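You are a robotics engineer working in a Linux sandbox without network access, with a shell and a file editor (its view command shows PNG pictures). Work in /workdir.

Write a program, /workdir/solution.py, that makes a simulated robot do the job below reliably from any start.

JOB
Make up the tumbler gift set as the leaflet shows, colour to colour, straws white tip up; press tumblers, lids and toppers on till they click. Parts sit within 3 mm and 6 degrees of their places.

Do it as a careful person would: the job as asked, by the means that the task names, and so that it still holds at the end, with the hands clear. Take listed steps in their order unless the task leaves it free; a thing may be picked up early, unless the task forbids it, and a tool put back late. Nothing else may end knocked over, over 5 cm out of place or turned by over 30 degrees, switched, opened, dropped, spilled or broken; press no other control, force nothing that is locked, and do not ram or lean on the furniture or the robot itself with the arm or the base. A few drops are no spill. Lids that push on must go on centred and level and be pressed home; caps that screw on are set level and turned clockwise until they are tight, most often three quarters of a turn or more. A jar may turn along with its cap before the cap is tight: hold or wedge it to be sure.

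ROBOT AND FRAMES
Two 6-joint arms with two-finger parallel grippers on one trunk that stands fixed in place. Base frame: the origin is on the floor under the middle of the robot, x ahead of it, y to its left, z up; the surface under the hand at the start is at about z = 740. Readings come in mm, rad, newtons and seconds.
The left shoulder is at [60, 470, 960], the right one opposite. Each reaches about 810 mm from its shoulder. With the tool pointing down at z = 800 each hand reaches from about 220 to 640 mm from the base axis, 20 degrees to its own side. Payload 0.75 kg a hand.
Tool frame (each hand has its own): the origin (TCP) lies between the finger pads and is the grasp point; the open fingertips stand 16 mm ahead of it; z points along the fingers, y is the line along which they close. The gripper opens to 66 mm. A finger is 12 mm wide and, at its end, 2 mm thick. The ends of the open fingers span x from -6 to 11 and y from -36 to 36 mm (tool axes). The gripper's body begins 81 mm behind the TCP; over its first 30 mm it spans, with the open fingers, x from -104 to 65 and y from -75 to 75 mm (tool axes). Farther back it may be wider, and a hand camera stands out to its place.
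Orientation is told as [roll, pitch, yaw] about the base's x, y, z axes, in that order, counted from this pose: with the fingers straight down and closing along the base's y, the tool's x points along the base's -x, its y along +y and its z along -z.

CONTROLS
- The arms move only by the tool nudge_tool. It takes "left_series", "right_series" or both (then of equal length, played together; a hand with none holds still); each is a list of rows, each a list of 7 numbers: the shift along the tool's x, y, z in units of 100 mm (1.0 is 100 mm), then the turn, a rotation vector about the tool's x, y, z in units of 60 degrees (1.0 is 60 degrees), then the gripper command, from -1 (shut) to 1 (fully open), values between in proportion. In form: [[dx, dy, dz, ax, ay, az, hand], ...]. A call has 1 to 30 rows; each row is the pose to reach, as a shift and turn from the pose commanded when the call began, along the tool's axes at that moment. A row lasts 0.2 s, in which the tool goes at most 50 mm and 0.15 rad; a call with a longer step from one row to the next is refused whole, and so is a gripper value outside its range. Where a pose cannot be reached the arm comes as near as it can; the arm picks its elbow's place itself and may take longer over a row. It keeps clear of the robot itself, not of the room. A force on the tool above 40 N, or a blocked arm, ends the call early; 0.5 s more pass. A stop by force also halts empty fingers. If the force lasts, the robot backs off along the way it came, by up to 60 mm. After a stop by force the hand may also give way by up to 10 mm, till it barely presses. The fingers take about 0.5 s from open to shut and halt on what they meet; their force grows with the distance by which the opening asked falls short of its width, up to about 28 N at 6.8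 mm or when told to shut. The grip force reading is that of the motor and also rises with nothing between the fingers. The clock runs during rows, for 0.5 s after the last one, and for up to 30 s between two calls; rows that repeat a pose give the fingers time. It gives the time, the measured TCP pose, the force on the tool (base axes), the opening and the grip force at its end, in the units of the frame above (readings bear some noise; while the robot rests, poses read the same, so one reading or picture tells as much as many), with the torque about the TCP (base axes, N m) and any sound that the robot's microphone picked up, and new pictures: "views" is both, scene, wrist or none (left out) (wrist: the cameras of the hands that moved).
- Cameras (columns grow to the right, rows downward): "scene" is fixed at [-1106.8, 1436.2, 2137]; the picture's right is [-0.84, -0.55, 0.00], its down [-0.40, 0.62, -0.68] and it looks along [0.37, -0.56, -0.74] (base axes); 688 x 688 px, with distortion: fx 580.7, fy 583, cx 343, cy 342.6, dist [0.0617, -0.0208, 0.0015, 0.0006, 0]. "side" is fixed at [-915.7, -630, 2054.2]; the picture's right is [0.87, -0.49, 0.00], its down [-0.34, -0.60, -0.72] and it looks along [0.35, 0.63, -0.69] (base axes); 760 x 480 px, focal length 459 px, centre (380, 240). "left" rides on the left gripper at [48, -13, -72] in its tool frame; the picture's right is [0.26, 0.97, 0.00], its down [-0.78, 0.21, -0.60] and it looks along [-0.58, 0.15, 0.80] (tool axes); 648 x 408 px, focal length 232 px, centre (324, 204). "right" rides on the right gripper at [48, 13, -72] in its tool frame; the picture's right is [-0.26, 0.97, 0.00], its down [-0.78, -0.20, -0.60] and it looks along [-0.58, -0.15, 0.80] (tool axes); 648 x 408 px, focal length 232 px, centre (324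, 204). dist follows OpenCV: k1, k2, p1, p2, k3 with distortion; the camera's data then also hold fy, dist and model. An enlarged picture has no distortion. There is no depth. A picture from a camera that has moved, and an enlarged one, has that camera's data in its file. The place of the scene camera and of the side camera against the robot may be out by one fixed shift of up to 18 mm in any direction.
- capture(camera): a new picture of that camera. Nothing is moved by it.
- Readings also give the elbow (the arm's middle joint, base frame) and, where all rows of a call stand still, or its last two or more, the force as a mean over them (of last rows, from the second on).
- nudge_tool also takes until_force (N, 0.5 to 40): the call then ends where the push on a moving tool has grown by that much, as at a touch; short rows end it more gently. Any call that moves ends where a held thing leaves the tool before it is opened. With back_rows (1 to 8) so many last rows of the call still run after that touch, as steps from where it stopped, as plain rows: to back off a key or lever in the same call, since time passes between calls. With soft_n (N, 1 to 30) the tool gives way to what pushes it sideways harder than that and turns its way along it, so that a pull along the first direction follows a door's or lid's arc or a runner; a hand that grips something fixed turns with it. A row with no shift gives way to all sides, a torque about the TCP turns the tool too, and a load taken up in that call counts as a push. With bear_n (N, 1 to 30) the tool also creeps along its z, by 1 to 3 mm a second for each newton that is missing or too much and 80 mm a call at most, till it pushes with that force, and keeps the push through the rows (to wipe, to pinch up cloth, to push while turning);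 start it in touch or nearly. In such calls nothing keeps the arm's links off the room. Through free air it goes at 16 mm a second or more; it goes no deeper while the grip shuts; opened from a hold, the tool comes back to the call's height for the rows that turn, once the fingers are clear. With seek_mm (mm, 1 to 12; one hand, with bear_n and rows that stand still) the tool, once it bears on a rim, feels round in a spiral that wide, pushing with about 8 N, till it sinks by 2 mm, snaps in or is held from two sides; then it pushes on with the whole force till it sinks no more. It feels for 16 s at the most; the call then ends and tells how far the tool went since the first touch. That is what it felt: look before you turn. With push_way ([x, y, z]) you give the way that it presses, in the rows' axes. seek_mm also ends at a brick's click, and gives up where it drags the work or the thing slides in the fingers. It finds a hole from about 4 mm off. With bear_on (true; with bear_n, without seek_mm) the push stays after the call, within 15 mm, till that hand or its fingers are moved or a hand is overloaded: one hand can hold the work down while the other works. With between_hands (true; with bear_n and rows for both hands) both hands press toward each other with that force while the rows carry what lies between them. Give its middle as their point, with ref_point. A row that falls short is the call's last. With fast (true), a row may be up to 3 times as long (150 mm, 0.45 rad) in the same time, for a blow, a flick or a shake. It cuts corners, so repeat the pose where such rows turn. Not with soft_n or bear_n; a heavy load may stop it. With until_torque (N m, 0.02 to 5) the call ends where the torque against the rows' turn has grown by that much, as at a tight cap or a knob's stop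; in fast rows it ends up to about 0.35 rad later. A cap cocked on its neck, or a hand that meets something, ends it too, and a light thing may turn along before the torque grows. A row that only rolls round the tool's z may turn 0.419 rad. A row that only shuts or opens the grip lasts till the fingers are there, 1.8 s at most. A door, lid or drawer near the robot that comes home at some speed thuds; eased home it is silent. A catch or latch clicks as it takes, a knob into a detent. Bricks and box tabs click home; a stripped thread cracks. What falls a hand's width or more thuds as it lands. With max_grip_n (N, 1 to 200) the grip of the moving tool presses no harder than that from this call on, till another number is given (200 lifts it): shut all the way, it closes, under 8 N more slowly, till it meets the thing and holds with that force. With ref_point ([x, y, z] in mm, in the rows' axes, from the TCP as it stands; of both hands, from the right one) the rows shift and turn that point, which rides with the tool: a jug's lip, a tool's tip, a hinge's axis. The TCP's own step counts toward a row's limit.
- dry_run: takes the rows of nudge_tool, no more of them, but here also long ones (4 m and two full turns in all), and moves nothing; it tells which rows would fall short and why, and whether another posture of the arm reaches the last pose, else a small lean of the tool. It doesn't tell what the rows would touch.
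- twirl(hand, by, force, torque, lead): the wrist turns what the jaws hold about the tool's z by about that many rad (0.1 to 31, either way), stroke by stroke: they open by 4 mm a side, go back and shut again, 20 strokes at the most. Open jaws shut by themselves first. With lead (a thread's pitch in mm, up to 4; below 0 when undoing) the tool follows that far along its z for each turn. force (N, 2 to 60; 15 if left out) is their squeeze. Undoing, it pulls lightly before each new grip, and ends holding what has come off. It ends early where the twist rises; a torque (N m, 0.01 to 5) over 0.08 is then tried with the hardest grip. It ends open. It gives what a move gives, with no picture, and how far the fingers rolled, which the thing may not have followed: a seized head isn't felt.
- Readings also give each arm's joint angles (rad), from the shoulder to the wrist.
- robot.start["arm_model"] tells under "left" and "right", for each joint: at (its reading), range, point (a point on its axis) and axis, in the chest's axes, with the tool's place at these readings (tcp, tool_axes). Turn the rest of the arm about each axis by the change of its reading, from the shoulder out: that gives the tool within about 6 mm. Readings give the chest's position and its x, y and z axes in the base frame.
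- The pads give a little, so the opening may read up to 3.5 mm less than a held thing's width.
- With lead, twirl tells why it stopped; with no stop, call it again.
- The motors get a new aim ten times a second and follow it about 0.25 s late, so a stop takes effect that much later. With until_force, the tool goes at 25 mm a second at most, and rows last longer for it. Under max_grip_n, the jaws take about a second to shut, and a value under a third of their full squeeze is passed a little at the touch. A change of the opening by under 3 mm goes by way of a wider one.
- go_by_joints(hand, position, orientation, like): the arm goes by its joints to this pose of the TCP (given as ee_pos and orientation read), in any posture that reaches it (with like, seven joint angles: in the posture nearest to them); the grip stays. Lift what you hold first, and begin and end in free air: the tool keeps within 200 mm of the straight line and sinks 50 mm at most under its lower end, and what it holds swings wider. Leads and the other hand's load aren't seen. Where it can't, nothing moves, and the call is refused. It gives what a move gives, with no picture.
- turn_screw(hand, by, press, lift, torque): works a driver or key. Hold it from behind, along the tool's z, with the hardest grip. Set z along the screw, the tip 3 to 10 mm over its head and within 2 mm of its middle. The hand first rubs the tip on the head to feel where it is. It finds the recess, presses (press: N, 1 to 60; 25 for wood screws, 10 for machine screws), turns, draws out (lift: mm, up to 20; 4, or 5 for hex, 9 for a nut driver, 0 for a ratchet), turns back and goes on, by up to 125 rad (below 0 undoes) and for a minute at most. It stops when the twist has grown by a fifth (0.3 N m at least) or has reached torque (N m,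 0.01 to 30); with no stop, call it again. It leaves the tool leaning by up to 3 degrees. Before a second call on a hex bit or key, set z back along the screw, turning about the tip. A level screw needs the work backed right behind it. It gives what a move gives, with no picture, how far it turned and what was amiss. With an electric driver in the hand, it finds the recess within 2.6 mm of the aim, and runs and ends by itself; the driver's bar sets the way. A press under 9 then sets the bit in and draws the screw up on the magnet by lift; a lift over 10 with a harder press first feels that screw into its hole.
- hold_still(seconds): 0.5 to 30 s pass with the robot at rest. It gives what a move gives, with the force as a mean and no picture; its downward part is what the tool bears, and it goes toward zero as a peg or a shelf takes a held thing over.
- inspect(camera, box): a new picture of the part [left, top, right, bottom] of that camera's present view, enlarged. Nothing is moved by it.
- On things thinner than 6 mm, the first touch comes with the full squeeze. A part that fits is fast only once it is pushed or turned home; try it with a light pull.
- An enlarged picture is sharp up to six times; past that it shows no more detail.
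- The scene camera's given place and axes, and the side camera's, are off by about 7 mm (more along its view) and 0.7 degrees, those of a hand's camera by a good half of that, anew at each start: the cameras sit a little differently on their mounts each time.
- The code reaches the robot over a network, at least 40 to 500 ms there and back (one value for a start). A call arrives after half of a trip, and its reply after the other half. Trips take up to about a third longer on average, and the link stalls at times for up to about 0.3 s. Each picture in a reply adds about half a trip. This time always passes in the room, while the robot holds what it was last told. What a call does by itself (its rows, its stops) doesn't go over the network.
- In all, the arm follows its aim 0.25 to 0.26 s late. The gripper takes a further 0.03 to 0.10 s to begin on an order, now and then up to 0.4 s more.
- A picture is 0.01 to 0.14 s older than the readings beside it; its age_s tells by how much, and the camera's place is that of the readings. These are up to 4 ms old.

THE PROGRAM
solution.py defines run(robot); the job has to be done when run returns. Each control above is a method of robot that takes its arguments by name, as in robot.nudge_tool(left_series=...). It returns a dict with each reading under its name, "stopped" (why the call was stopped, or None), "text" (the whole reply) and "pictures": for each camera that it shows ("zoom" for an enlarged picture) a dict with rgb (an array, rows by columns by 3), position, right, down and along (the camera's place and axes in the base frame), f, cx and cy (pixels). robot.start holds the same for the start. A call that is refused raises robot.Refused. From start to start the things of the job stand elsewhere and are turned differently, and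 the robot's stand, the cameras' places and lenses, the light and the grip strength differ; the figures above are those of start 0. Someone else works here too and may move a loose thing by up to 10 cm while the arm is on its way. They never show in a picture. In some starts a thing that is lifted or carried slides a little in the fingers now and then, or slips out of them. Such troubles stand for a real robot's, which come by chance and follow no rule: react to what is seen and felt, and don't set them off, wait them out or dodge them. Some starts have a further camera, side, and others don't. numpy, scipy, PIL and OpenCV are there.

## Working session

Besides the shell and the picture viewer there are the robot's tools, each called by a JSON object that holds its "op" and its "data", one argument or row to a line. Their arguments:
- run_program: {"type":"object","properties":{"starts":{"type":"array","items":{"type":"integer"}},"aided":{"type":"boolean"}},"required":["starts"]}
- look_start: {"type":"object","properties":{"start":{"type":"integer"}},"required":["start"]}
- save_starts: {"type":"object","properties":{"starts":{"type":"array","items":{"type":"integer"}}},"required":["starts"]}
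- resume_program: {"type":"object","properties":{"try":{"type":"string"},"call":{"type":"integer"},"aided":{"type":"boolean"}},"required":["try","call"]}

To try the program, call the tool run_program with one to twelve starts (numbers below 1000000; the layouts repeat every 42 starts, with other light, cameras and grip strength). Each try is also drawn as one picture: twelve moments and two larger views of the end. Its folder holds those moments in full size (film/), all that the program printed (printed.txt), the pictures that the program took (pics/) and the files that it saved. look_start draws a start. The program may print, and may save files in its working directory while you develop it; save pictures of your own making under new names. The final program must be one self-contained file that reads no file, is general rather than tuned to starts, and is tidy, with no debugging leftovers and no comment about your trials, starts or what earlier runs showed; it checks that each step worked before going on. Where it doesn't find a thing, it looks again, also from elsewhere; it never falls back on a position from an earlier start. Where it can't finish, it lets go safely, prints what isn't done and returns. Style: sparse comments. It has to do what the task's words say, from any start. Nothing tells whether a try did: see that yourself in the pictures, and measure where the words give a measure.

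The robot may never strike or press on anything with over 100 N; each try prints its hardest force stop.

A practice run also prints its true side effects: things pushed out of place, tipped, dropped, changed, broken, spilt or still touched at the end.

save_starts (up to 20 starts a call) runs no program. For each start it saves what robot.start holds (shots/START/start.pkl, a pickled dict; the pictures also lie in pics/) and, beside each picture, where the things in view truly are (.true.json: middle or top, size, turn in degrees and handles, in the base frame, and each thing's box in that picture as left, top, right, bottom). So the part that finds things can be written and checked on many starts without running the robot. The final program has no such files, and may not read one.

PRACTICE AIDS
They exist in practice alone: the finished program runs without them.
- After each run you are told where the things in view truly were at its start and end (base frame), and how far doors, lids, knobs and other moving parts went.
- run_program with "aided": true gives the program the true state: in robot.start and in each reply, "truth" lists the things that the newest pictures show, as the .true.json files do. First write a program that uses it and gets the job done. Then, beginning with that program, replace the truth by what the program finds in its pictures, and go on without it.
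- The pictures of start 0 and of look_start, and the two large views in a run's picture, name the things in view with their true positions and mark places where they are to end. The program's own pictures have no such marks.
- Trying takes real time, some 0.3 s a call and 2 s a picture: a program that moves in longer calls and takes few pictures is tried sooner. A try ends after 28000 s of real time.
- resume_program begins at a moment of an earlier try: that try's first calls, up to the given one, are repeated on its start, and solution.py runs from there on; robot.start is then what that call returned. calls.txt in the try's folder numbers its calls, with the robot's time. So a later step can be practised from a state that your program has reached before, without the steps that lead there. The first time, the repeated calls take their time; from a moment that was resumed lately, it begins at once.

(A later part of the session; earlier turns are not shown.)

```bash
cd /workdir; cat dev/src/7_job.py
```

```text
# ---------------------------------------------------------------- choosing how to take hold

# seat: height of the part's underside on what takes it; entry: how far it goes into that;
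# tips: how high the fingertips stay on it; width: what the jaws meet; berth: their opening about it.
Handling = namedtuple('Handling', 'onto seat entry tips width berth press mass')
HANDLING = {
    'boot': Handling('stand', 22, 8, 14, 60, 66, 0, 0.03),
    'tumbler': Handling('boot', 4, 22, 104, 53, 66, 16, 0.15),
    'lid': Handling('tumbler', 122, 8, 10.8, 54, 66, 16, 0.02),
    'straw': Handling('lid', -110, 128, 146, 8, 30, 0, 0.0),
    'topper': Handling('straw', 155, 10, 11, 23, 44, 10, 0.0),
}
TILTS = np.arange(-70, 70.1, 10) * DEG
GIVING_TIPS = 114.0

Grasp = namedtuple('Grasp', 'arm tilt yaw tips')
Plan = namedtuple('Plan', 'cost grasp spot taker', defaults=(None, None))


def grasp_height(tips, tilt):
    return tips + 4 * np.cos(tilt) + 5.5 * abs(np.sin(tilt))


def lean_cost(thing):
    tilt = TILTS / DEG
    if thing.kind == 'straw':
        return np.where(tilt < 0, 2 + abs(tilt) / 25, ((tilt - 15) / 30) ** 2)
    return np.where(abs(tilt) > 51, np.inf, ((tilt - 10) / 22) ** 2)


class Planner(Scout):
    """Picks the arm and the attitude of its hand for each part, and a relay where one arm will not do."""

    def base_of(self, thing):
        return self.stand if thing.kind == 'boot' else self.parts[HANDLING[thing.kind].onto, thing.colour]

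    def seat(self, thing):
        """Where the middle of the part's underside belongs."""
        base, handling = self.base_of(thing), HANDLING[thing.kind]
        p, R = self.world.pose(base)
        x = next(piece.x for piece in base.pieces if base is not self.stand or piece.paint == thing.colour)
        return p + R @ [x, 0, handling.seat + handling.entry] - UP * handling.entry

    def awkwardness(self, arm, foot, tips, gap, lifts, ignore):
        """Cost of each tilt and yaw of the hand for holding a part on `foot`; inf where it cannot."""
        R = attitude(YAWS, TILTS[:, None])
        point = foot + UP * grasp_height(tips, TILTS)[:, None, None]
        cost = np.zeros(R.shape[:2])
        for lift in lifts:
            q = self.world.joints(arm, point + lift * UP - R @ GRIP, R)
            effort = strain(q)
            fit = np.isfinite(cost + effort)
            cost[~fit] = np.inf
            if not fit.any():
                break
            chain = self.world.chain(arm, q[fit])
            fingers, body, links = placed(chain, finger_points(gap)), placed(chain, arm.body), link_points(chain)
            near = distances(fingers, self.blocks(ignore)).min(-1)
            rest = np.minimum(self.clearance(body).min(-1), self.clearance(links).min(-1) - LINK_RADIUS)
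            tight = (8 * ramp(near, 10, 1) ** 2 + 10 * ramp(rest, 22, 4) ** 2
                     + 4 * ramp(self.terrain.clearance(fingers).min(-1), 6, -12)
                     + 8 * ramp(self.terrain.clearance(body).min(-1), 25, -25))
            cost[fit] = np.where((near > 1) & (rest > 4), np.maximum(cost[fit], effort[fit] + tight), np.inf)
        return cost

    def table_costs(self, arm, thing, foot, tips=None):
        handling = HANDLING[thing.kind]
        return self.awkwardness(arm, foot, tips or handling.tips, handling.berth, (0, 50), (thing,))

    def seat_costs(self, arm, thing):
        handling = HANDLING[thing.kind]
        ignore = (thing,) if thing.kind == 'boot' else (thing, self.base_of(thing))
        return self.awkwardness(arm, self.seat(thing), handling.tips, min(handling.width + 12, OPEN),
                                (0, handling.entry + 28), ignore)

    def leg(self, arm, thing, picks, places):
        total = picks.min(1) + places.min(1) + lean_cost(thing)
        i = total.argmin()
        return Plan(total[i], Grasp(arm, TILTS[i], YAWS[picks[i].argmin()], HANDLING[thing.kind].tips))

    def free_spots(self, thing, rating, count):
        """The best rated places where a part can stand on bare ground with room about it."""
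        spots = Terrain.SPOTS.reshape(-1, 3)
        room = distances(spots, [block._replace(top=np.inf) for block in self.blocks([thing])]) - thing.radius
        bare = self.terrain.bare_around().ravel() - thing.radius
        cost = np.where((room > 14) & (bare > 7), rating(spots) + 3 * ramp(room, 60, 14) + ramp(bare, 25, 7), np.inf)
        found = []
        while len(found) < count and np.isfinite(cost.min()):
            found.append(spots[cost.argmin()])
            cost[norm(spots - found[-1]) < 45] = np.inf
        return found

    def plan(self, thing):
        foot = self.world.pose(thing)[0]
        picks = {arm: self.table_costs(arm, thing, foot) for arm in self.arms}
        places = {arm: self.seat_costs(arm, thing) for arm in self.arms}
        plans = [self.leg(arm, thing, picks[arm], places[arm]) for arm in self.arms]
        if min(plan.cost for plan in plans) > 8:
            plans += self.handovers(thing, places) if thing.kind == 'straw' else self.relays(thing, picks, places)
        return min(plans, key=lambda plan: plan.cost)

    def relays(self, thing, picks, places):
        """Plans that set the part down on the way and take it anew."""
        first, second = (min(self.arms, key=lambda arm: (costs[arm].min(1) + lean_cost(thing)).min())
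                         for costs in (picks, places))

        def stretch(spots):
            return sum(np.maximum(norm((spots - shoulder(arm.side))[:, :2]) - 530, 0) ** 2 for arm in (first, second)) / 3000

        plans = []
        for spot in self.free_spots(thing, stretch, 8):
            there = {arm: self.table_costs(arm, thing, spot) for arm in {first, second}}
            out, on = self.leg(first, thing, picks[first], there[first]), self.leg(second, thing, there[second], places[second])
            plans.append(Plan(2 + max(out.cost, on.cost) + 0.4 * min(out.cost, on.cost), out.grasp, spot))
        return plans

    def handovers(self, thing, places):
        """Plans that pass a straw from hand to hand in the air."""
        handling, foot, plans = HANDLING[thing.kind], self.world.pose(thing)[0], []
        taker = min(self.arms, key=lambda arm: (places[arm].min(1) + lean_cost(thing)).min())
        giver = self.other(taker)
        picks = self.table_costs(giver, thing, foot, GIVING_TIPS)
        between = self.hand_gaps(giver, taker, handling)
        for x, y, z in itertools.product((300, 380, 460), (-60, 0, 60), (790, 850)):
            spot = np.array([x, y, z], float)
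            if self.clearance(spot + np.outer([0, 60, 120], UP), [thing]).min() < 30:
                continue
            give = self.awkwardness(giver, spot, GIVING_TIPS, handling.berth, (0,), [thing]) + picks.min(1)[:, None]
            take = (self.awkwardness(taker, spot, handling.tips, handling.berth, (0, 20), [thing])
                    + (places[taker].min(1) + lean_cost(thing))[:, None])
            total = 2 + 0.5 * give[:, :, None, None] + take + between
            i, j, k, n = np.unravel_index(total.argmin(), total.shape)
            plans.append(Plan(total.min(), Grasp(giver, TILTS[i], YAWS[picks[i].argmin()], GIVING_TIPS),
                              (spot, YAWS[j]), Grasp(taker, TILTS[k], YAWS[n], handling.tips)))
        return plans

    def hand_gaps(self, giver, taker, handling):
        """Cost of both hands on one upright straw, by the giver's tilt and yaw and the taker's."""
        def points(arm, tips, tilt, yaws):
            hand = np.vstack([finger_points(handling.berth), arm.body]) - GRIP
            return hand @ np.swapaxes(attitude(yaws, tilt), -1, -2) + UP * grasp_height(tips, tilt)

        gaps = np.zeros((len(TILTS), len(TILTS), len(YAWS)))
        for i, k in itertools.product(np.flatnonzero(TILTS > 0.3), repeat=2):
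            tree = cKDTree(points(giver, GIVING_TIPS, TILTS[i], YAWS[0]))
            gaps[i, k] = tree.query(points(taker, handling.tips, TILTS[k], YAWS), distance_upper_bound=40)[0].min(1)
        turns = (np.arange(len(YAWS)) - np.arange(len(YAWS))[:, None]) % len(YAWS)
        return np.where(gaps > 19, 4 * ramp(gaps, 28, 19), np.inf)[:, :, turns].transpose(0, 2, 1, 3)


# ---------------------------------------------------------------- the job


class Astray(Mishap):
    def __init__(self, thing):
        super().__init__(f'the {thing} is not where it was')
        self.thing = thing


def about(point, reach):
    return [point + [x, y, 0] for x, y in ((reach, 0), (-reach, 0), (0, reach), (0, -reach))]


class Job(Planner):
    upset = False

    def span(self, thing, low, high, margin):
        return [corner for z in (low, high) for corner in about(self.world.point(thing, z), thing.radius + margin)]

    def servo(self, arm, goal, tolerance, tries=3):
        """Correct the hand until the readings put the grasp point at the goal."""
        for _ in range(tries):
            point, R = goal()
            miss = self.grip_pose(arm)[0] - point
            DBG.note('  servo', miss)  #D
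            if norm(miss * [1, 1, 0.5]) < tolerance:
                break
            self.line(arm, point, R)

    def take(self, grasp, thing, way):
        """Close in on a part from the direction `way`, watching it, and grip it."""
        world, arm, handling = self.world, grasp.arm, HANDLING[thing.kind]
        height = grasp_height(grasp.tips, grasp.tilt)
        off = thing.height - grasp.tips + 5 if way[2] else 30

        def goal(distance):
            axis = world.pose(thing)[1][:, 2]
            lean = swing(UP, axis) if axis[2] < np.cos(4 * DEG) and thing.kind != 'straw' else np.eye(3)
            return world.point(thing, height) + distance * way, lean @ attitude(grasp.yaw, grasp.tilt)

        def sight(spread, lean):
            if not thing.holder:
                world.loosen(thing, [spread, spread, 0.2 * spread, lean, lean, 0], height)
            subjects = self.span(thing, max(0, grasp.tips - 45), thing.height, 8 + 2 * spread)
            if not matches(self.look(arm, [thing], subjects)[thing]):
                raise Astray(thing)

        arm.jaws = handling.berth
        self.travel(arm, self.reading_for(arm, *goal(off + 28)))
        sight(3.0, 3.0 if thing.kind in ('lid', 'topper') else 0.7)
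        self.line(arm, *goal(off))
        sight(0.7, 0.3)
        self.servo(arm, lambda: goal(off), (handling.berth - handling.width) / 4.5)
        self.line(arm, *goal(0), step=7)
        sight(0.7, 0.3)
        self.servo(arm, lambda: goal(0), 1.6, 2)
        self.driver.grip(arm, 0, 5)
        DBG.note('  gap', arm.gap, DBG.force(arm))  #D
        if not -5 < arm.gap - handling.width < 3:
            raise Mishap(f'the jaws missed the {thing}')
        at, axes = world.tool(arm)
        point, R = axes.T @ (world.point(thing, height) - at), axes.T @ world.pose(thing)[1]
        R = swing(R[:, 2], unit(R[:, 2] * [1, 0, 1])) @ R
        world.put(thing, point * [1, 0, 1] - R[:, 2] * height, R, [1.2, 0.5, 1.2, 1.2, 2.5, 1.2], arm, height)
        thing.grasped, arm.payload = height, handling.mass

    def pick(self, grasp, thing):
        arm = grasp.arm
        self.park(self.other(arm))
        self.take(grasp, thing, UP)
        point, R = self.grip_pose(arm)
        self.line(arm, point + UP * (48 if thing.kind == 'straw' else 28), R, free=False)
        self.check_hold(thing)
        self.look(arm, [thing])

    def check_hold(self, thing):
        if thing.holder.gap < HANDLING[thing.kind].width - 5:
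            raise Mishap(f'the {thing} has slipped out')

    def tilt_of(self, thing):
        """Index of the hand's tilt at which the held part is upright."""
        axis = self.world.local(thing)[1][:, 2]
        return abs(TILTS - np.arctan2(-axis[0], -axis[2])).argmin()

    def over(self, thing, foot, yaw):
        """The grasp point and tool axes that stand the held part upright on `foot`."""
        p, axes = self.world.local(thing)
        R = attitude(yaw, TILTS[self.tilt_of(thing)])
        R = swing(R @ axes[:, 2], UP) @ R
        return foot + R @ (GRIP - p), R

    def best_yaw(self, thing, costs):
        costs = costs[self.tilt_of(thing)]
        if not np.isfinite(costs.min()):
            raise Mishap(f'the {thing} cannot be set there as it is held')
        return YAWS[costs.argmin()]

    def release(self, thing):
        arm, (p, R) = thing.holder, self.world.pose(thing)
        self.driver.grip(arm, HANDLING[thing.kind].width + 16)
        self.world.put(thing, p, R, [1.5, 1.5, 2.0, 1.0, 1.0, 0])
        arm.payload = 0.0
        point, axes = self.grip_pose(arm)
        self.line(arm, point + UP * (thing.height - thing.grasped + 32), axes, free=False)

    def set_down(self, thing, spot):
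        arm = thing.holder
        yaw = self.best_yaw(thing, self.table_costs(arm, thing, spot))
        self.park(self.other(arm))
        self.travel(arm, self.reading_for(arm, *self.over(thing, spot + 28 * UP, yaw)))
        self.check_hold(thing)
        self.look(arm, [thing])
        self.line(arm, *self.over(thing, spot - 2 * UP, yaw), step=6, free=False)
        self.release(thing)
        self.world.put(thing, np.r_[self.world.pose(thing)[0][:2], spot[2]], np.eye(3), [2, 2, 2, 1, 1, 0])
        self.look(arm, [thing])

    def hand_over(self, thing, meeting, grasp):
        giver, (spot, yaw) = thing.holder, meeting
        self.travel(giver, self.reading_for(giver, *self.over(thing, spot, yaw)))
        self.check_hold(thing)
        self.world.loosen(thing, [1, 0.3, 1, 0.5, 3, 0.5], thing.grasped)
        self.take(grasp, thing, -spin(2, grasp.yaw)[:, 0])
        self.driver.grip(giver, HANDLING[thing.kind].berth + 6)
        point, R = self.grip_pose(giver)
        self.line(giver, point - 70 * spin(2, yaw)[:, 0], R, free=False)
        self.check_hold(thing)
        self.look(grasp.arm, [thing])

    def observe(self, thing, point):
        """Bring the free arm's camera to where it best sees how the held part stands over its base."""
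        observer, base = self.other(thing.holder), self.base_of(thing)
        heading = self.world.doubt(thing, base, point)[1]
        slope = (38 if thing.kind in ('boot', 'tumbler') else 28) * DEG
        cost, q = self.vantage(observer, point, sideways(heading, slope), (thing, base))
        DBG.note(f'  observe cost {cost:.1f} doubt {self.world.doubt(thing, base, point)[0]:.1f} at {heading / DEG:.0f}')  #D
        if q is not None and abs(q - observer.q).max() > 0.05:
            self.travel(observer, q)

    def watchers(self, arm):
        return [each for each in (arm, self.other(arm)) if each not in self.parked]

    def sight(self, thing):
        """See the held part and its base with both cameras."""
        base, handling = self.base_of(thing), HANDLING[thing.kind]
        self.check_hold(thing)
        subjects = self.span(thing, 0, min(thing.height, 50 if thing.kind == 'straw' else 130), 6)
        subjects += about(self.seat(thing) + UP * handling.entry, max(thing.radius, base.radius) + 8)
        subjects += about(self.seat(thing) + UP * (handling.entry - 35), 8)
        fits = [self.look(arm, [base, thing], subjects) for arm in self.watchers(thing.holder)]
        for each in (base, thing):
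            seen = [fit[each] for fit in fits if fit[each].seen >= 15]
            if seen and not any(map(matches, seen)):
                raise Astray(each)

    def insert(self, thing):
        world, arm, handling, base = self.world, thing.holder, HANDLING[thing.kind], self.base_of(thing)
        yaw = self.best_yaw(thing, self.seat_costs(arm, thing))

        def mouth():
            return self.seat(thing) + UP * handling.entry

        def goal(lift):
            return self.over(thing, mouth() + UP * lift, yaw)

        self.park(self.other(arm))
        self.travel(arm, self.reading_for(arm, *goal(26)))
        world.loosen(thing, [1.0, 0.2, 1.0, 0.4, 1.5, 0.4], thing.grasped)
        world.loosen(base, [0.8, 0.8, 0.1, 0.1, 0.1, 0.3], 0)
        self.look(arm, [base, thing])
        self.bound_for = {arm: [self.reading_for(arm, *goal(lift)) for lift in (-handling.entry / 2, -handling.entry)]}
        try:
            for _ in range(2):
                self.observe(thing, mouth() + 8 * UP)
                self.sight(thing)
                if world.doubt(thing, base, mouth())[0] < 0.6:
                    break
        finally:
            self.bound_for = {}
        for attempt in range(3):
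            self.line(arm, *goal(9), step=7, free=not attempt)
            self.sight(thing)
            self.line(arm, *goal(3.5), step=5)
            self.servo(arm, lambda: goal(3.5), 1.1, 4)
            DBG.state(self, thing, 'above')  #D
            self.driver.clicked = False
            point, R = goal(-5.5)
            self.line(arm, point, R, step=4, free=False)
            DBG.state(self, thing, 'in')  #D
            if self.driver.clicked or self.grip_pose(arm)[0][2] - point[2] < 3.2:
                break
            world.loosen(thing, [1.0, 0.2, 1.0, 0.4, 2, 0.4], thing.grasped)
            world.loosen(base, [0.8, 0.8, 0.1, 0.2, 0.2, 0.3], 0)
        else:
            raise Mishap(f'the {thing} does not go in')
        if not self.driver.clicked:
            self.line(arm, *goal(-handling.entry - 1.5), step=5 if handling.entry < 50 else 12, free=False)
            DBG.state(self, thing, 'down')  #D
        if handling.press:
            self.press(thing)
        self.release(thing)
        self.confirm(thing, arm)

    def press(self, thing):
        """Press a part home, harder and then with a higher grip, until it clicks."""
        arm, handling = thing.holder, HANDLING[thing.kind]
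        for share, regrip in ((1, False), (1.5, False), (1.5, True)):
            if self.driver.clicked:
                return
            if regrip:
                self.driver.grip(arm, handling.width + 10)
                point, R = self.grip_pose(arm)
                self.line(arm, point + 3 * UP, R, free=False)
                self.driver.grip(arm, 0, 4)
            self.driver.push(arm, forward(arm.side, arm.q).p, -share * handling.press * UP)
            DBG.state(self, thing, 'pressed')  #D

    def settle(self, thing, slack, lean):
        entry = HANDLING[thing.kind].entry
        self.world.tie(thing, self.base_of(thing), self.seat(thing), [slack, slack, slack, lean, lean, 0], entry)

    def confirm(self, thing, arm):
        """See that a part sits in its place."""
        world, handling = self.world, HANDLING[thing.kind]
        self.settle(thing, 2.0, 2.5)
        subjects = self.span(thing, handling.entry, thing.height, 10)
        fits = [self.look(each, [self.base_of(thing), thing], subjects)[thing] for each in self.watchers(arm)]
        off = world.point(thing, handling.entry) - self.seat(thing) - UP * handling.entry
        lean = np.arccos(min(world.pose(thing)[1][2, 2], 1))
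        DBG.state(self, thing, 'left')  #D
        if not any(map(matches, fits)):
            raise Astray(thing)
        if not self.driver.clicked and (norm(off[:2]) > 3.5 or off[2] > (1.5 if handling.press else 3) or lean > 6 * DEG):
            raise Mishap(f'the {thing} is not home')
        self.settle(thing, 0.6 if thing.kind == 'boot' else 0.3, 1.5 if thing.kind == 'straw' else 0.3)
        thing.seated = True

    def step(self, thing):
        """Take a part one step nearer to its place."""
        if thing.holder:
            return self.insert(thing)
        plan = self.plan(thing)
        DBG.note(f'{thing}: {plan.grasp.arm.name} cost {plan.cost:.1f} tilt {plan.grasp.tilt / DEG:.0f} yaw {plan.grasp.yaw / DEG:.0f}', plan.spot, plan.taker and plan.taker[1:])  #D
        if not np.isfinite(plan.cost):
            raise Mishap(f'the {thing} is out of reach')
        self.pick(plan.grasp, thing)
        if plan.taker:
            self.hand_over(thing, plan.spot, plan.taker)
        elif plan.spot is not None:
            self.set_down(thing, plan.spot)

    def take_stock(self):
        """After a mishap: open the empty hands and lift them clear."""
        lost = []
        for arm in self.arms:
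            thing = self.held(arm)
            if thing and arm.gap < HANDLING[thing.kind].width - 5:
                lost.append((thing, self.world.pose(thing)[0]))
                self.world.forget(thing)
                arm.payload = 0.0
            if not self.held(arm) and arm.jaws < arm.gap + 3:
                self.driver.grip(arm, arm.gap + 16)
            self.regain(arm)
            if arm not in self.parked:
                point, R = self.grip_pose(arm)
                self.line(arm, point + 35 * UP, R, free=False)
        return lost

    def install(self, thing):
        mishaps, lost = 0, [] if thing.p is not None else [(thing, self.seat(thing))]
        for _ in range(12):
            try:
                if self.upset:
                    lost += self.take_stock()
                    self.upset = False
                while lost:
                    self.search(*lost[0])
                    lost.pop(0)
                self.step(thing)
            except Mishap as mishap:
                print(f'{thing}: {mishap}')
                DBG.note(f'MISHAP {thing}: {mishap}')  #D
                mishaps, self.upset = mishaps + 1, True
                if isinstance(mishap, Astray) and not mishap.thing.holder and not mishap.thing.seated:
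                    lost.append((mishap.thing, self.world.pose(mishap.thing)[0]))
            if thing.seated or mishaps > 2:
                return

    def assemble(self):
        self.survey()
        for kind in KINDS:
            things = [thing for colour in COLOURS for thing in [self.parts[kind, colour]]
                      if kind == 'boot' or self.base_of(thing).seated]
            things.sort(key=lambda thing: -min(norm(self.seat(thing) - shoulder(side)) for side in (-1, 1)))
            for thing in things:
                self.install(thing)
                if thing.holder: raise Mishap('still held')  #D
        for arm in self.arms:
            self.park(arm)
```

```bash
cd /workdir; for f in dbg.py m1.py fake.py lib.py sm.py nt.sh tr.py rep.py crop.py; do echo "#### $f"; cat dev/$f; done
```

```text
#### dbg.py
import pickle, time, copy, os
np.set_printoptions(linewidth=200,suppress=True,precision=1)
class Debug:
    def __init__(s): s.looks=[]; s.servos=[]; s.log=[]; s.T={}; s.t0=time.time(); s.out=open('notes.txt','w') if os.environ.get('OFFLINE') is None else None
    def note(s,*a):
        a=[x*1000 if isinstance(x,np.ndarray) and x.shape==(6,) else x for x in a]
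        print(f'[{len(s.log)}]',*a,file=s.out,flush=True)
    def force(s,arm): return 'F',np.array(s.last[arm.name+'_wrist_force']).tolist(),s.last[arm.name+'_gripper_force']
    def servo(s,arm,before,path,way,commands,free):
        s.servos.append(dict(n=len(s.log),side=arm.side,before=before,path=path,way=way,cmd=commands,q=arm.q,trim=arm.trim.copy(),free=free,payload=arm.payload,F=s.last[arm.name+'_wrist_force'],tq=s.last[arm.name+'_torque']))
    def look(s,job,view,things):
        im,free=view.image,view.free; view.image=view.free=None; t=view.tints; view.tints={}
        s.looks.append((len(s.log),pickle.dumps(pack(job.world,view,things)))); view.image,view.free,view.tints=im,free,t
    def looked(s,job,view,fits):
        s.note('  look',view.arm.name[0],f'f{view.f:.0f}',' | '.join(f'{t} {f.seen} {f.share:.2f} {f.surprise:.0f}'+('' if matches(f) else ' !!') for t,f in fits.items()))
    def name(s,t): return 'gift stand' if t.kind=='stand' else t.colour+' '+{'tumbler':'skinny tumbler','lid':'straw lid','topper':'straw topper'}.get(t.kind,t.kind)
    def state(s,job,thing,tag):
        w=job.world; msg=''
        if s.aided:
            job.driver.call('capture',camera=(thing.holder or s.arm).name); a=s.T.get(s.name(thing)); b=s.T.get(s.name(job.base_of(thing)))
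            msg=f"TRUE {a['centre']} z{a['foot_top_z']} tilt {a['tilt']} base {b['centre']} z{b['foot_top_z']} t{b['tilt']}"
        s.arm=thing.holder or s.arm
        s.note(' ',tag,'est off',w.pose(thing)[0]-job.seat(thing),'lean',w.pose(thing)[1][:2,2]/DEG,'click' if job.driver.clicked else '',s.force(s.arm),s.arm.gap,msg)
    def save(s):
        pickle.dump(dict(looks=s.looks,servos=s.servos,log=s.log),open('log.pkl','wb')); print('calls',len(s.log),'wall',round(time.time()-s.t0),'sim',s.last['time_s'])
def pack(w,view,things):
    ix=lambda a:None if a is None else w.arms.index(a)
    return dict(x=w.x,P=w.P,arms=[dict(name=a.name,side=a.side,q=a.q,gap=a.gap,balance=a.balance) for a in w.arms],arm=ix(view.arm),
        things=[(t.kind,t.colour,t.slot.start,t.p,t.R,ix(t.holder),t.seated) for t in w.things],grasped=[t.grasped for t in w.things],want=[w.things.index(t) for t in things])
DBG=Debug()
class Spy:
    def __init__(s,robot):
        s.r=robot; s.start=robot.start; s.Refused=robot.Refused; DBG.aided='truth' in robot.start; s.seen(robot.start)
    def seen(s,o):
        if 'left_ee_pos' in o: DBG.last=o
        for t in o.get('truth') or []: DBG.T[t['name']]=t
    def __getattr__(s,name):
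        def f(**k):
            t=time.time(); o=getattr(s.r,name)(**k); s.seen(o); d=dict(o); d['wall']=time.time()-t
            d['pictures']={c:{a:b for a,b in p.items() if a!='rgb'} for c,p in o.get('pictures',{}).items()}; DBG.log.append((name,k,d))
            odd=[l for l in o['text'].split('\n') if 'cx and cy' not in l and l!='taken' and l and not l.startswith(('left','right','chest','inspect','nudge_tool time','go_by_joints time','capture','time_s'))]
            if odd or o['stopped']: DBG.note('   TEXT',o['stopped'],odd)
            return o
        return f
#### m1.py
def run(robot):
    import traceback
    job=Job(Spy(robot))
    try:
        job.assemble()
    except Exception: traceback.print_exc(); DBG.note(traceback.format_exc())
    finally:
        print('not done:',[str(t) for t in job.parts.values() if not t.seated]); DBG.save()
#### fake.py
import os; os.environ["OFFLINE"]="1"
exec(open("/workdir/dev/lib.py").read())
exec(open('/workdir/dev/dbg.py').read())
class Fake:
    class Refused(Exception): pass
    def __init__(s,n):
        s.start=pickle.load(open(f'/workdir/shots/{n}/start.pkl','rb')); s.start['truth']=list(truth(n).values()); s.t=0; s.n=0
        s.q={h:np.array(s.start[h+'_joint angles'])[[0,1,3,4,5,6]] for h in('left','right')}; s.gap={'left':66,'right':66}; s.width=0
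    def reply(s):
        o=dict(stopped=None,text='',time_s=s.t,pictures={}); s.n+=1
        for h,sd in(('left',-1),('right',1)):
            q=s.q[h]+GIVE*gravity(sd,s.q[h]); c=forward(sd,q)
            o.update({h+'_ee_pos':c.p,h+'_orientation':Rotation.from_matrix(c.R@DOWN).as_euler('xyz'),h+'_joint angles':np.insert(q,2,0),h+'_finger_gap':s.gap[h],h+'_wrist_force':[0,0,0],h+'_torque':[0,0,0],h+'_gripper_force':0})
        return o
    def nudge_tool(s,**k):
        for h,sd in(('left',-1),('right',1)):
            if h+'_series' in k:
                r=np.array(k[h+'_series']); assert len(r)<=30 and np.isfinite(r).all(); c=forward(sd,s.q[h]); z=np.vstack([np.zeros(7),r])
                assert norm(np.diff(z[:,:3],axis=0)).max()<=.5; Rs=rotation(z[:,3:6]*60*DEG); assert norm(rotvec(np.swapaxes(Rs[:-1],1,2)@Rs[1:])).max()<=.15
                q=inverse(sd,c.p+r[:,:3]@c.R.T*100,c.R@Rs[1:]); assert np.isfinite(q).all()
                if q[:,4].min()<.15 or q[:,1].max()>1.22 or abs(q[:,[3,5]]).max()>3.05: print('LIMIT',q.min(0),q.max(0))
                s.q[h]=q[-1]; s.t+=.2*len(r)+.5; g=33*(r[-1,6]+1); s.gap[h]=g if g>1 else s.width
        return s.reply()
    def go_by_joints(s,hand,position,orientation,like): s.q[hand]=np.array(like)[[0,1,3,4,5,6]]; return s.reply()
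STICK[:]=0; STICK_PER_LOAD[:]=0

def blind(job,f,n):
    def look(arm,things,subjects=(),others=3):
        f.n+=1; f.t+=.3
        if things and things[-1].kind in HANDLING and things[-1].holder is not arm and (not things[-1].holder or len(things)==1): f.width=HANDLING[things[-1].kind].width
        return {t:Fit(50,1,0) for t in things}
    def survey():
        T=truth(n); w=job.world
        for arm in job.arms: job.driver.jump(arm, job.raised(arm, arm.q, CRUISE))
        for t in [job.stand,*job.parts.values()]:
            w.put(t,*tpose(t,T),[.1]*6)
            if t.kind=='straw': w.put(job.sockets[t.colour],*tpose(t,T),[.1]*6)
        if os.path.exists(f'/tmp/terrain{n}.pkl'): job.terrain=pickle.load(open(f'/tmp/terrain{n}.pkl','rb'))
        else:
            S=Terrain.SPOTS; c=np.mean([tpose(job.parts['straw',k],T)[0] for k in COLOURS],0); x=S[...,0]-c[0]-40; y=S[...,1]-c[1]-326
            h=np.where((x>150)&(x<290)&(abs(y)<200),np.clip(TABLE+(x-150)*4,0,TABLE+250),TABLE+2)
            for cy in(-250,270): h=np.where((abs(x+20)<150)&(abs(y-cy)<105)&((abs(x+20)>138)|(abs(y-cy)>93)),TABLE+8,h)
            h=np.where((x>30)&(y>440),TABLE+200,h); h=np.where((x>30)&(y<-500),TABLE+180,h); job.terrain=Terrain(h,h<TABLE+3)
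    def press(thing): job.driver.clicked=True
    job.look=look; job.survey=survey; job.press=press; job.world.doubt=lambda t,b,p:(.3,bearing(job.world.tool(t.holder)[1][:,1])+np.pi/2); DBG.state=lambda *a:None
if __name__=='__main__':
  for n in map(int,sys.argv[1:]):
    t0=time.time(); print('== start',n); f=Fake(n); job=Job(Spy(f)); blind(job,f,n); job.assemble()
    print('END',n,f.n,round(f.t),round(time.time()-t0),[str(t) for t in job.parts.values() if not t.seated])
#### lib.py
import glob,pickle,sys,json,os,time
if os.path.exists("/workdir/pics/m.png"): os.remove("/workdir/pics/m.png")
for _f in sorted(glob.glob('/workdir/dev/src/*.py')): exec(compile(open(_f).read(),_f,'exec'))
np.set_printoptions(linewidth=200,suppress=True,precision=2)
def truth(s):
    d={}
    for f in glob.glob(f'/workdir/shots/{s}/pics/*.true.json'):
        for t in json.load(open(f))['things']: d[t['name']]=t
    return d
def tname(t): return 'gift stand' if t.kind=='stand' else t.colour+' '+{'tumbler':'skinny tumbler','lid':'straw lid','topper':'straw topper'}.get(t.kind,t.kind)
def tpose(t,T):
    a=T[tname(t)]; p=np.r_[a['centre'][:2],a['foot_top_z'][0]]; R=spin(2,a['yaw']*DEG)
    if t.kind=='stand': p=p+6*R[:,1]
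    return p,R
def draw(w,v,things=None,k=1.5):
    im=cv2.resize(np.clip(v.image,0,255).astype(np.uint8),None,fx=k,fy=k,interpolation=cv2.INTER_CUBIC); w.aim(v)
    for t in (things or w.known()):
        for paint,X,N,ro in (w.outlines(v,t) if t else w.finger_outlines(v)):
            uv=v.project(X); n=unit((N@v.R)[:,:2]); sc=v.f/np.median(v.depth(X)); d,ok=v.edges(uv,n,paint,t and t.colour,2*max(1,sc/2.5),sc)
            for a,b,g in zip(uv,d,ok):
                c=(0,255,0) if g and abs(b)<max(.9,.3*sc*ro) else (255,255,0) if g else (255,0,0)
                cv2.circle(im,tuple(np.round(((a+.5)*k-.5)*8).astype(int)),8,c,-1,cv2.LINE_AA,3)
    m=cv2.resize(v.free,None,fx=k,fy=k)>.5
    cv2.drawContours(im,cv2.findContours(m.astype(np.uint8),cv2.RETR_LIST,cv2.CHAIN_APPROX_NONE)[0],-1,(0,120,255),1)
    return im[::-1,::-1,::-1].copy()
def sheet(ims,cols=2,out='/workdir/pics/m.png'):
    ims=ims+[np.zeros_like(ims[0])]*(-len(ims)%cols)
    cv2.imwrite(out,np.vstack([np.hstack(ims[i:i+cols]) for i in range(0,len(ims),cols)]))
#### sm.py
# one line per part from notes
import sys,re,glob,numpy as np
def num(s): return [float(x) for x in re.findall(r'-?\d+\.?\d*',s)]
for run in sys.argv[1:]:
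  for d in sorted(glob.glob('/workdir/runs/'+(run.replace('_','_start') if '_' in run else run+'_*'))):
    print('==',d[14:]); line=''
    for l in open(d+'/notes.txt'):
        if not l.startswith('['): continue
        n=l[1:l.index(']')]; b=l[l.index(']')+1:].strip()
        m=re.match(r'(\w+) (\w+): (\w)\w+ cost (\S+) tilt (\S+)(.*)',b)
        if m:
            if line: print(line)
            line=f'{n:>3} {m[1][:2]} {m[2][:4]} {m[3]} c{m[4]} t{m[5]}'+(' VIA' if '[' in m[6] else '')
        elif b.startswith('observe'): line+=' o'+re.search(r'doubt (\S+)',b)[1]
        elif b.startswith('look') and '!!' in b:
            for p in b.split('|'):
                k=re.search(r'(\w+) (\d+) \S+ \d+ !!',p)
                if k and int(k[2])>=15: line+=f' !{b[5]}{k[1][:3]}'
        elif b.startswith(('above','left est','pressed')) and 'TRUE' in b:
            t=num(b.split('TRUE')[1]); line+=f' {b[0].upper()}({t[0]-t[6]:.0f},{t[1]-t[7]:.0f},t{t[5]:.0f})' if 'boot' not in line[:12] else ''
        elif b.startswith('above'): line+=' A'
        elif b.startswith('pushed'): line+=' p%.0f'%num(b.split("'F'")[1])[2]
        elif 'snap' in b: line+=' SNAP'
        elif 'thud' in b: line+=' THUD'
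        elif b.startswith('MISHAP'): line+=f'\n      [{n}] '+b[7:110]
        elif b.startswith(('located','home','dropped')): line+=f'\n      [{n}] '+b[:150]
    print(line)
#### nt.sh
#!/bin/bash
# nt.sh RUN from to
d=$(ls -d /workdir/runs/${1/_/_start}); awk -v a=$2 -v b=$3 '{n=substr($1,2)+0} n>=a&&n<=b' $d/notes.txt | grep -v "${4:-travel}" | sed -e 's/  */ /g' -e "s/'F', //" -e 's/TRUE//' -e 's/; the commanded pose.*//' | cut -c1-200
#### tr.py
# trace: estimate vs truth at each look
import sys; _a=sys.argv; sys.argv=['x']; __name__='x'
exec(open('/workdir/dev/rep.py').read())
np.set_printoptions(precision=1)
def tc(T,t):
    a=T.get(tname(t)); 
    return None if a is None else np.array(a['centre'],float)
def ec(w,t): return w.point(t,t.height/2)
r=Run(_a[1]); lo,hi=int(_a[2]),int(_a[3])
for n in sorted(r.looks):
    if lo<=n<=hi:
        w,v,ts=r.at(n); T=r.truth(n); s=f'{n} {v.arm.name[0]} f{v.f:.0f} '
        for t in ts:
            if t.kind!='stand' and tc(T,t) is not None: s+=f'| {t} err {ec(w,t)-tc(T,t)} '+(f'local {w.local(t)[0]+w.local(t)[1][:,2]*t.grasped} ' if t.holder else '')
        if len(ts)==2 and ts[1].holder: s+=f' doubt {w.doubt(ts[1],ts[0],w.pose(ts[1])[0])[0]:.1f}'
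        print(s)
#### rep.py
exec(open('/workdir/dev/lib.py').read())
from PIL import Image
class A: pass
class Run:
    def __init__(s,name):
        s.dir=(glob.glob('/workdir/runs/'+name.replace('_','_start')) or glob.glob(f'/workdir/runs/{name}*'))[0]; s.D=pickle.load(open(s.dir+'/log.pkl','rb')); s.log=s.D['log']; s.looks=dict(s.D['looks'])
        files=[f for f in sorted(glob.glob(s.dir+'/pics/*.png'),key=lambda f:int(os.path.basename(f).split('_')[0])) if not os.path.basename(f).startswith('000') and not f.endswith(('scene.png','side.png'))]
        calls=[i+1 for i,(n,k,o) in enumerate(s.log) for c in o['pictures'] if c not in('scene','side')]
        s.file=dict(zip(calls,files))
    def truth(s,n,first=False):
        T={}
        for _,k,o in s.log[:n]:
            for t in o.get('truth') or []: T[t['name']]=t
        return T
    def pic(s,n):
        p=dict(next(iter(s.log[n-1][2]['pictures'].values()))); p['rgb']=np.array(Image.open(s.file[n]).convert('RGB')); return p
    def at(s,n):
        d=pickle.loads(s.looks[n]); arms=[]
        for a in d['arms']:
            b=A(); b.__dict__.update(a); arms.append(b)
        w=World(arms)
        for kind,col,i,p,R,h,seated in d['things']:
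            t=Thing(kind,col,i); t.p,t.R,t.holder,t.seated=p,R,None if h is None else arms[h],seated; w.things.append(t)
        for t,g in zip(w.things,d["grasped"]): t.grasped=g
        w.x,w.P=d['x'],d['P']
        return w,w.view(arms[d['arm']],s.pic(n)),[w.things[i] for i in d['want']]
if __name__=='__main__':
    r=Run(sys.argv[1]); ims=[]; raw='raw' in sys.argv; k=float(os.environ.get('K',1.2))
    for n in [int(a) for a in sys.argv[2:] if a.isdigit()] or sorted(r.looks):
        w,v,ts=r.at(n); print(n,[(str(t),w.fit(v,t)) for t in ts])
        im=draw(w,v,ts,k) if not raw else cv2.resize(np.clip(v.image,0,255).astype(np.uint8),None,fx=k,fy=k,interpolation=cv2.INTER_CUBIC)[::-1,::-1,::-1].copy()
        im=cv2.resize(im,(int(648*k),int(408*k))); cv2.putText(im,str(n),(5,20),0,.7,(0,255,255),2); ims.append(im)
    sheet(ims,int(os.environ.get('C',2)))
#### crop.py
import sys; sys.argv=['x']; __name__='x'
exec(open('/workdir/dev/rep.py').read())
def crop(w,v,ts,P,mm,px=320):
    c=v.project(P); kk=px/(mm*v.f/v.depth(P)); im=draw(w,v,ts,kk)[::-1,::-1]
    return cv2.getRectSubPix(im.copy(),(px,px),tuple((c+.5)*kk-.5))[::-1,::-1].copy()
```

View /workdir/start0/pics/000_scene.png

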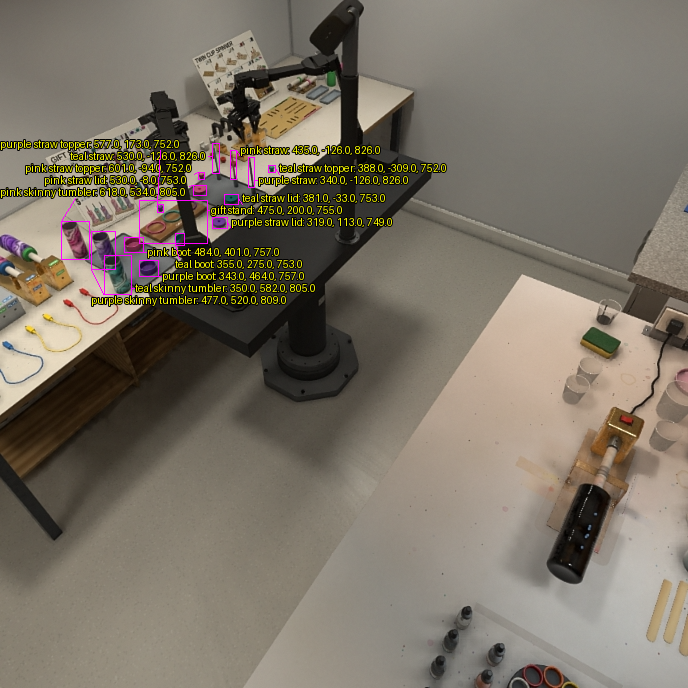

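```bash
cd /workdir; ls runs; ls runs/009_start4 | head; python3 dev/sm.py 009 | cut -c1-170
```

```text
003_start0
004_start3
004_start8
005_start3
006_start3
007_start4
008_start11
008_start2
008_start20
008_start23
008_start25
008_start26
008_start28
008_start9
009_start11
009_start2
009_start4
009_start9
calls.txt
film
film.png
log.pkl
notes.txt
pics
printed.txt
solution.py
== 009_start11
 44 te boot l c2.4 t20 o0.6
 74 pi boot l c3.0 t30 o0.6
104 pu boot l c5.5 t40 o0.6
135 te tumb l c1.9 t30 o1.2 A(0,0,t0) SNAP p16 P(0,0,t1) L(0,0,t0)
168 pi tumb l c0.0 t10 o1.2 A(-1,0,t0) SNAP p18 P(0,1,t0) L(0,0,t0)
200 pu tumb l c2.0 t10 VIA
216 pu tumb r c0.0 t10 o1.1 A(0,-2,t0) SNAP p17 P(0,-1,t0) L(0,0,t0)
248 te lid r c2.2 t20 !rlid
      [251] teal lid: the teal lid is not where it was
260 te lid r c4.3 t30 o0.7 A(1,1,t0) SNAP p21 P(0,-1,t1) L(0,0,t0)
293 pi lid r c2.7 t40 o0.7 A(1,0,t0) SNAP L(0,0,t0)
325 pu lid r c0.1 t10 o0.6 A(-1,0,t0) SNAP L(0,0,t0)
356 te stra r c1.9 t40 o5.8 A(0,0,t0) L(0,1,t0)
386 pi stra r c4.3 t50 o6.5 o1.1 A(0,0,t0) !rstr !lstr L(0,1,t0)
      [419] pink straw: the pink straw is not where it was
      [471] pink straw: the pink straw was not found
      [522] pink straw: the pink straw was not found
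525 pu stra r c0.9 t20 o3.8 A(0,0,t0) L(-1,1,t0)
554 te topp r c1.4 t30 o0.9 o0.8 !ltop !ltop A(4,3,t6) !ltop A(5,4,t6) !ltop A(5,4,t6)
      [595] teal topper: the teal topper does not go in o1.1 o0.9 !lstr !lstr !ltop A(-2,0,t4) SNAP !ltop L(-3,-2,t2)
621 pu topp r c0.0 t10 o0.8 o0.8 A(1,-2,t5) SNAP !ltop L(0,-1,t0)
== 009_start2
 51 pu boot r c1.4 t10 o0.6
 81 te boot l c3.6 t20 o0.5
112 pi boot l c6.8 t40 o0.5
144 pu tumb l c1.5 t30 o1.3 o0.6 A(-1,0,t3) SNAP p16 P(-2,2,t3) !rboo L(0,0,t0)
179 te tumb l c0.0 t10 o1.0 A(1,-1,t1) SNAP p16 P(0,1,t0) L(0,0,t0)
212 pi tumb l c0.0 t10 o1.0 A(-1,0,t1) SNAP L(0,0,t0)
241 pu lid r c0.4 t10 o0.6 !rtum A(2,0,t0) SNAP p20 P(1,1,t1) L(0,0,t0)
273 te lid r c3.7 t30 o0.6 !rtum A(0,2,t0) SNAP L(0,0,t0)
302 pi lid l c0.2 t10 o0.6 A(0,-1,t0) SNAP L(0,0,t0)
333 pu stra r c0.9 t30 o5.0 A(1,1,t0) L(0,0,t0)
364 te stra r c3.8 t40 o5.5 A(0,0,t1) L(0,1,t0)
397 pi stra r c7.3 t60 o6.4 o1.1 A(0,-1,t1) L(0,1,t0)
431 pu topp r c0.5 t20 o1.0 o0.8 !ltop A(2,1,t0) A(-1,-1,t0) SNAP !ltop L(0,0,t0)
473 te topp r c5.8 t40 o1.0 o0.8 !rstr A(-3,-6,t4) !rstr A(-2,-7,t3) !rstr A(-3,-9,t4)
      [518] teal topper: the teal topper does not go in o1.1 !ltop o7.3 A(1,0,t2) SNAP !lstr !ltop L(0,1,t0)
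544 pi topp r c7.7 t50 o1.3 !ltop o6.7 !ltop !ltop A(4,8,t3) A(1,0,t4) SNAP p14
      [587] pink topper: the right arm was stopped: stopped in row 3 (right hand): the held thing left the tool; th
      [640] pink topper: the pink topper was not found
      [691] pink topper: the pink topper was not found
== 009_start4
 93 te boot l c1.8 t20 o0.6
124 pu boot l c4.4 t30 o0.6
155 pi boot l c6.9 t40 o0.6
186 te tumb l c0.6 t20 o1.1 A(-2,1,t0) SNAP p16 P(0,0,t0) L(0,0,t0)
222 pi tumb l c0.0 t10
      [234] pink tumbler: the left arm was stopped: stopped in row 8 (left hand): the held thing left the tool; the
      [285] pink tumbler: the pink tumbler was not found
      [336] pink tumbler: the pink tumbler was not found
339 pu tumb r c0.1 t10 o1.1 o0.6 A(0,0,t0) SNAP L(0,0,t0)
373 te lid r c0.5 t20 o0.7 A(0,0,t0) SNAP L(0,0,t0)
404 pu lid r c3.0 t30 o0.8 A(0,1,t0) SNAP p16 P(-1,0,t1) L(0,0,t0)
439 te stra r c1.9 t40 o5.6 o1.1 A(-1,0,t0) L(0,0,t0)
472 pu stra r c1.1 t30 o5.1 A(-1,1,t0) !lstr L(1,-1,t1)
502 te topp l c2.3 t40 o1.1 o0.8 A(-4,14,t6) p7 P(-5,15,t5) p16 P(-7,15,t2) p20 P(-6,15,t0) !ltop !rtop L(-6,15,t0)
      [547] teal topper: the teal topper is not where it was
558 te topp r c20.3 t50 !rtop
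      [560] teal topper: the teal topper is not where it was
      [611] teal topper: the teal topper was not found
614 pu topp r c2.9 t10 o0.8 o0.8 A(-1,1,t6) p14 P(0,1,t6) SNAP p20 P(-1,0,t3) L(-1,0,t0)
== 009_start9
 44 pu boot l c3.1 t10 o0.5
 73 te boot l c5.6 t-20 o0.9
102 pi boot l c4.1 t20 o0.5
134 pu tumb l c0.9 t20 o1.1 o0.7 A(-1,1,t0) SNAP p16 P(0,0,t0) L(0,0,t0)
170 te tumb l c2.3 t-10 o1.2 A(-1,0,t0) SNAP L(0,0,t0)
201 pi tumb l c0.0 t10 o1.1 o0.6 A(-2,0,t0) SNAP p15 P(0,1,t0) L(0,0,t0)
235 pu lid l c0.1 t10 o0.6 A(0,0,t0) SNAP L(0,0,t0)
265 te lid l c0.1 t10 o0.6 A(-1,0,t0) SNAP L(0,0,t0)
296 pi lid l c0.4 t0 o0.6 !ltum A(0,-1,t0) SNAP L(0,0,t0)
326 pu stra l c0.0 t20 o3.5 A(-1,0,t0) L(0,0,t0)
356 te stra l c1.6 t40 o5.7 o1.1 A(-1,0,t0) L(0,0,t0)
390 pi stra l c0.3 t30 o4.9 A(0,-1,t0) L(1,0,t0)
422 pu topp l c1.7 t30 o0.9 !rstr o0.8 !rtop !rtop A(6,-4,t3) !rtop A(6,-4,t4) !rtop A(5,-3,t4)
      [467] purple topper: the purple topper does not go in o1.2 o0.8 !rtop !lstr !rtop A(7,-3,t5) !lstr !rtop A(7,-3,t4) !lstr !rtop A(8,-2,t4)
      [501] purple topper: the purple topper does not go in o1.2 o0.9 !rstr !rstr A(8,-2,t3) !lstr !rstr
      [525] purple topper: the purple straw is not where it was
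```

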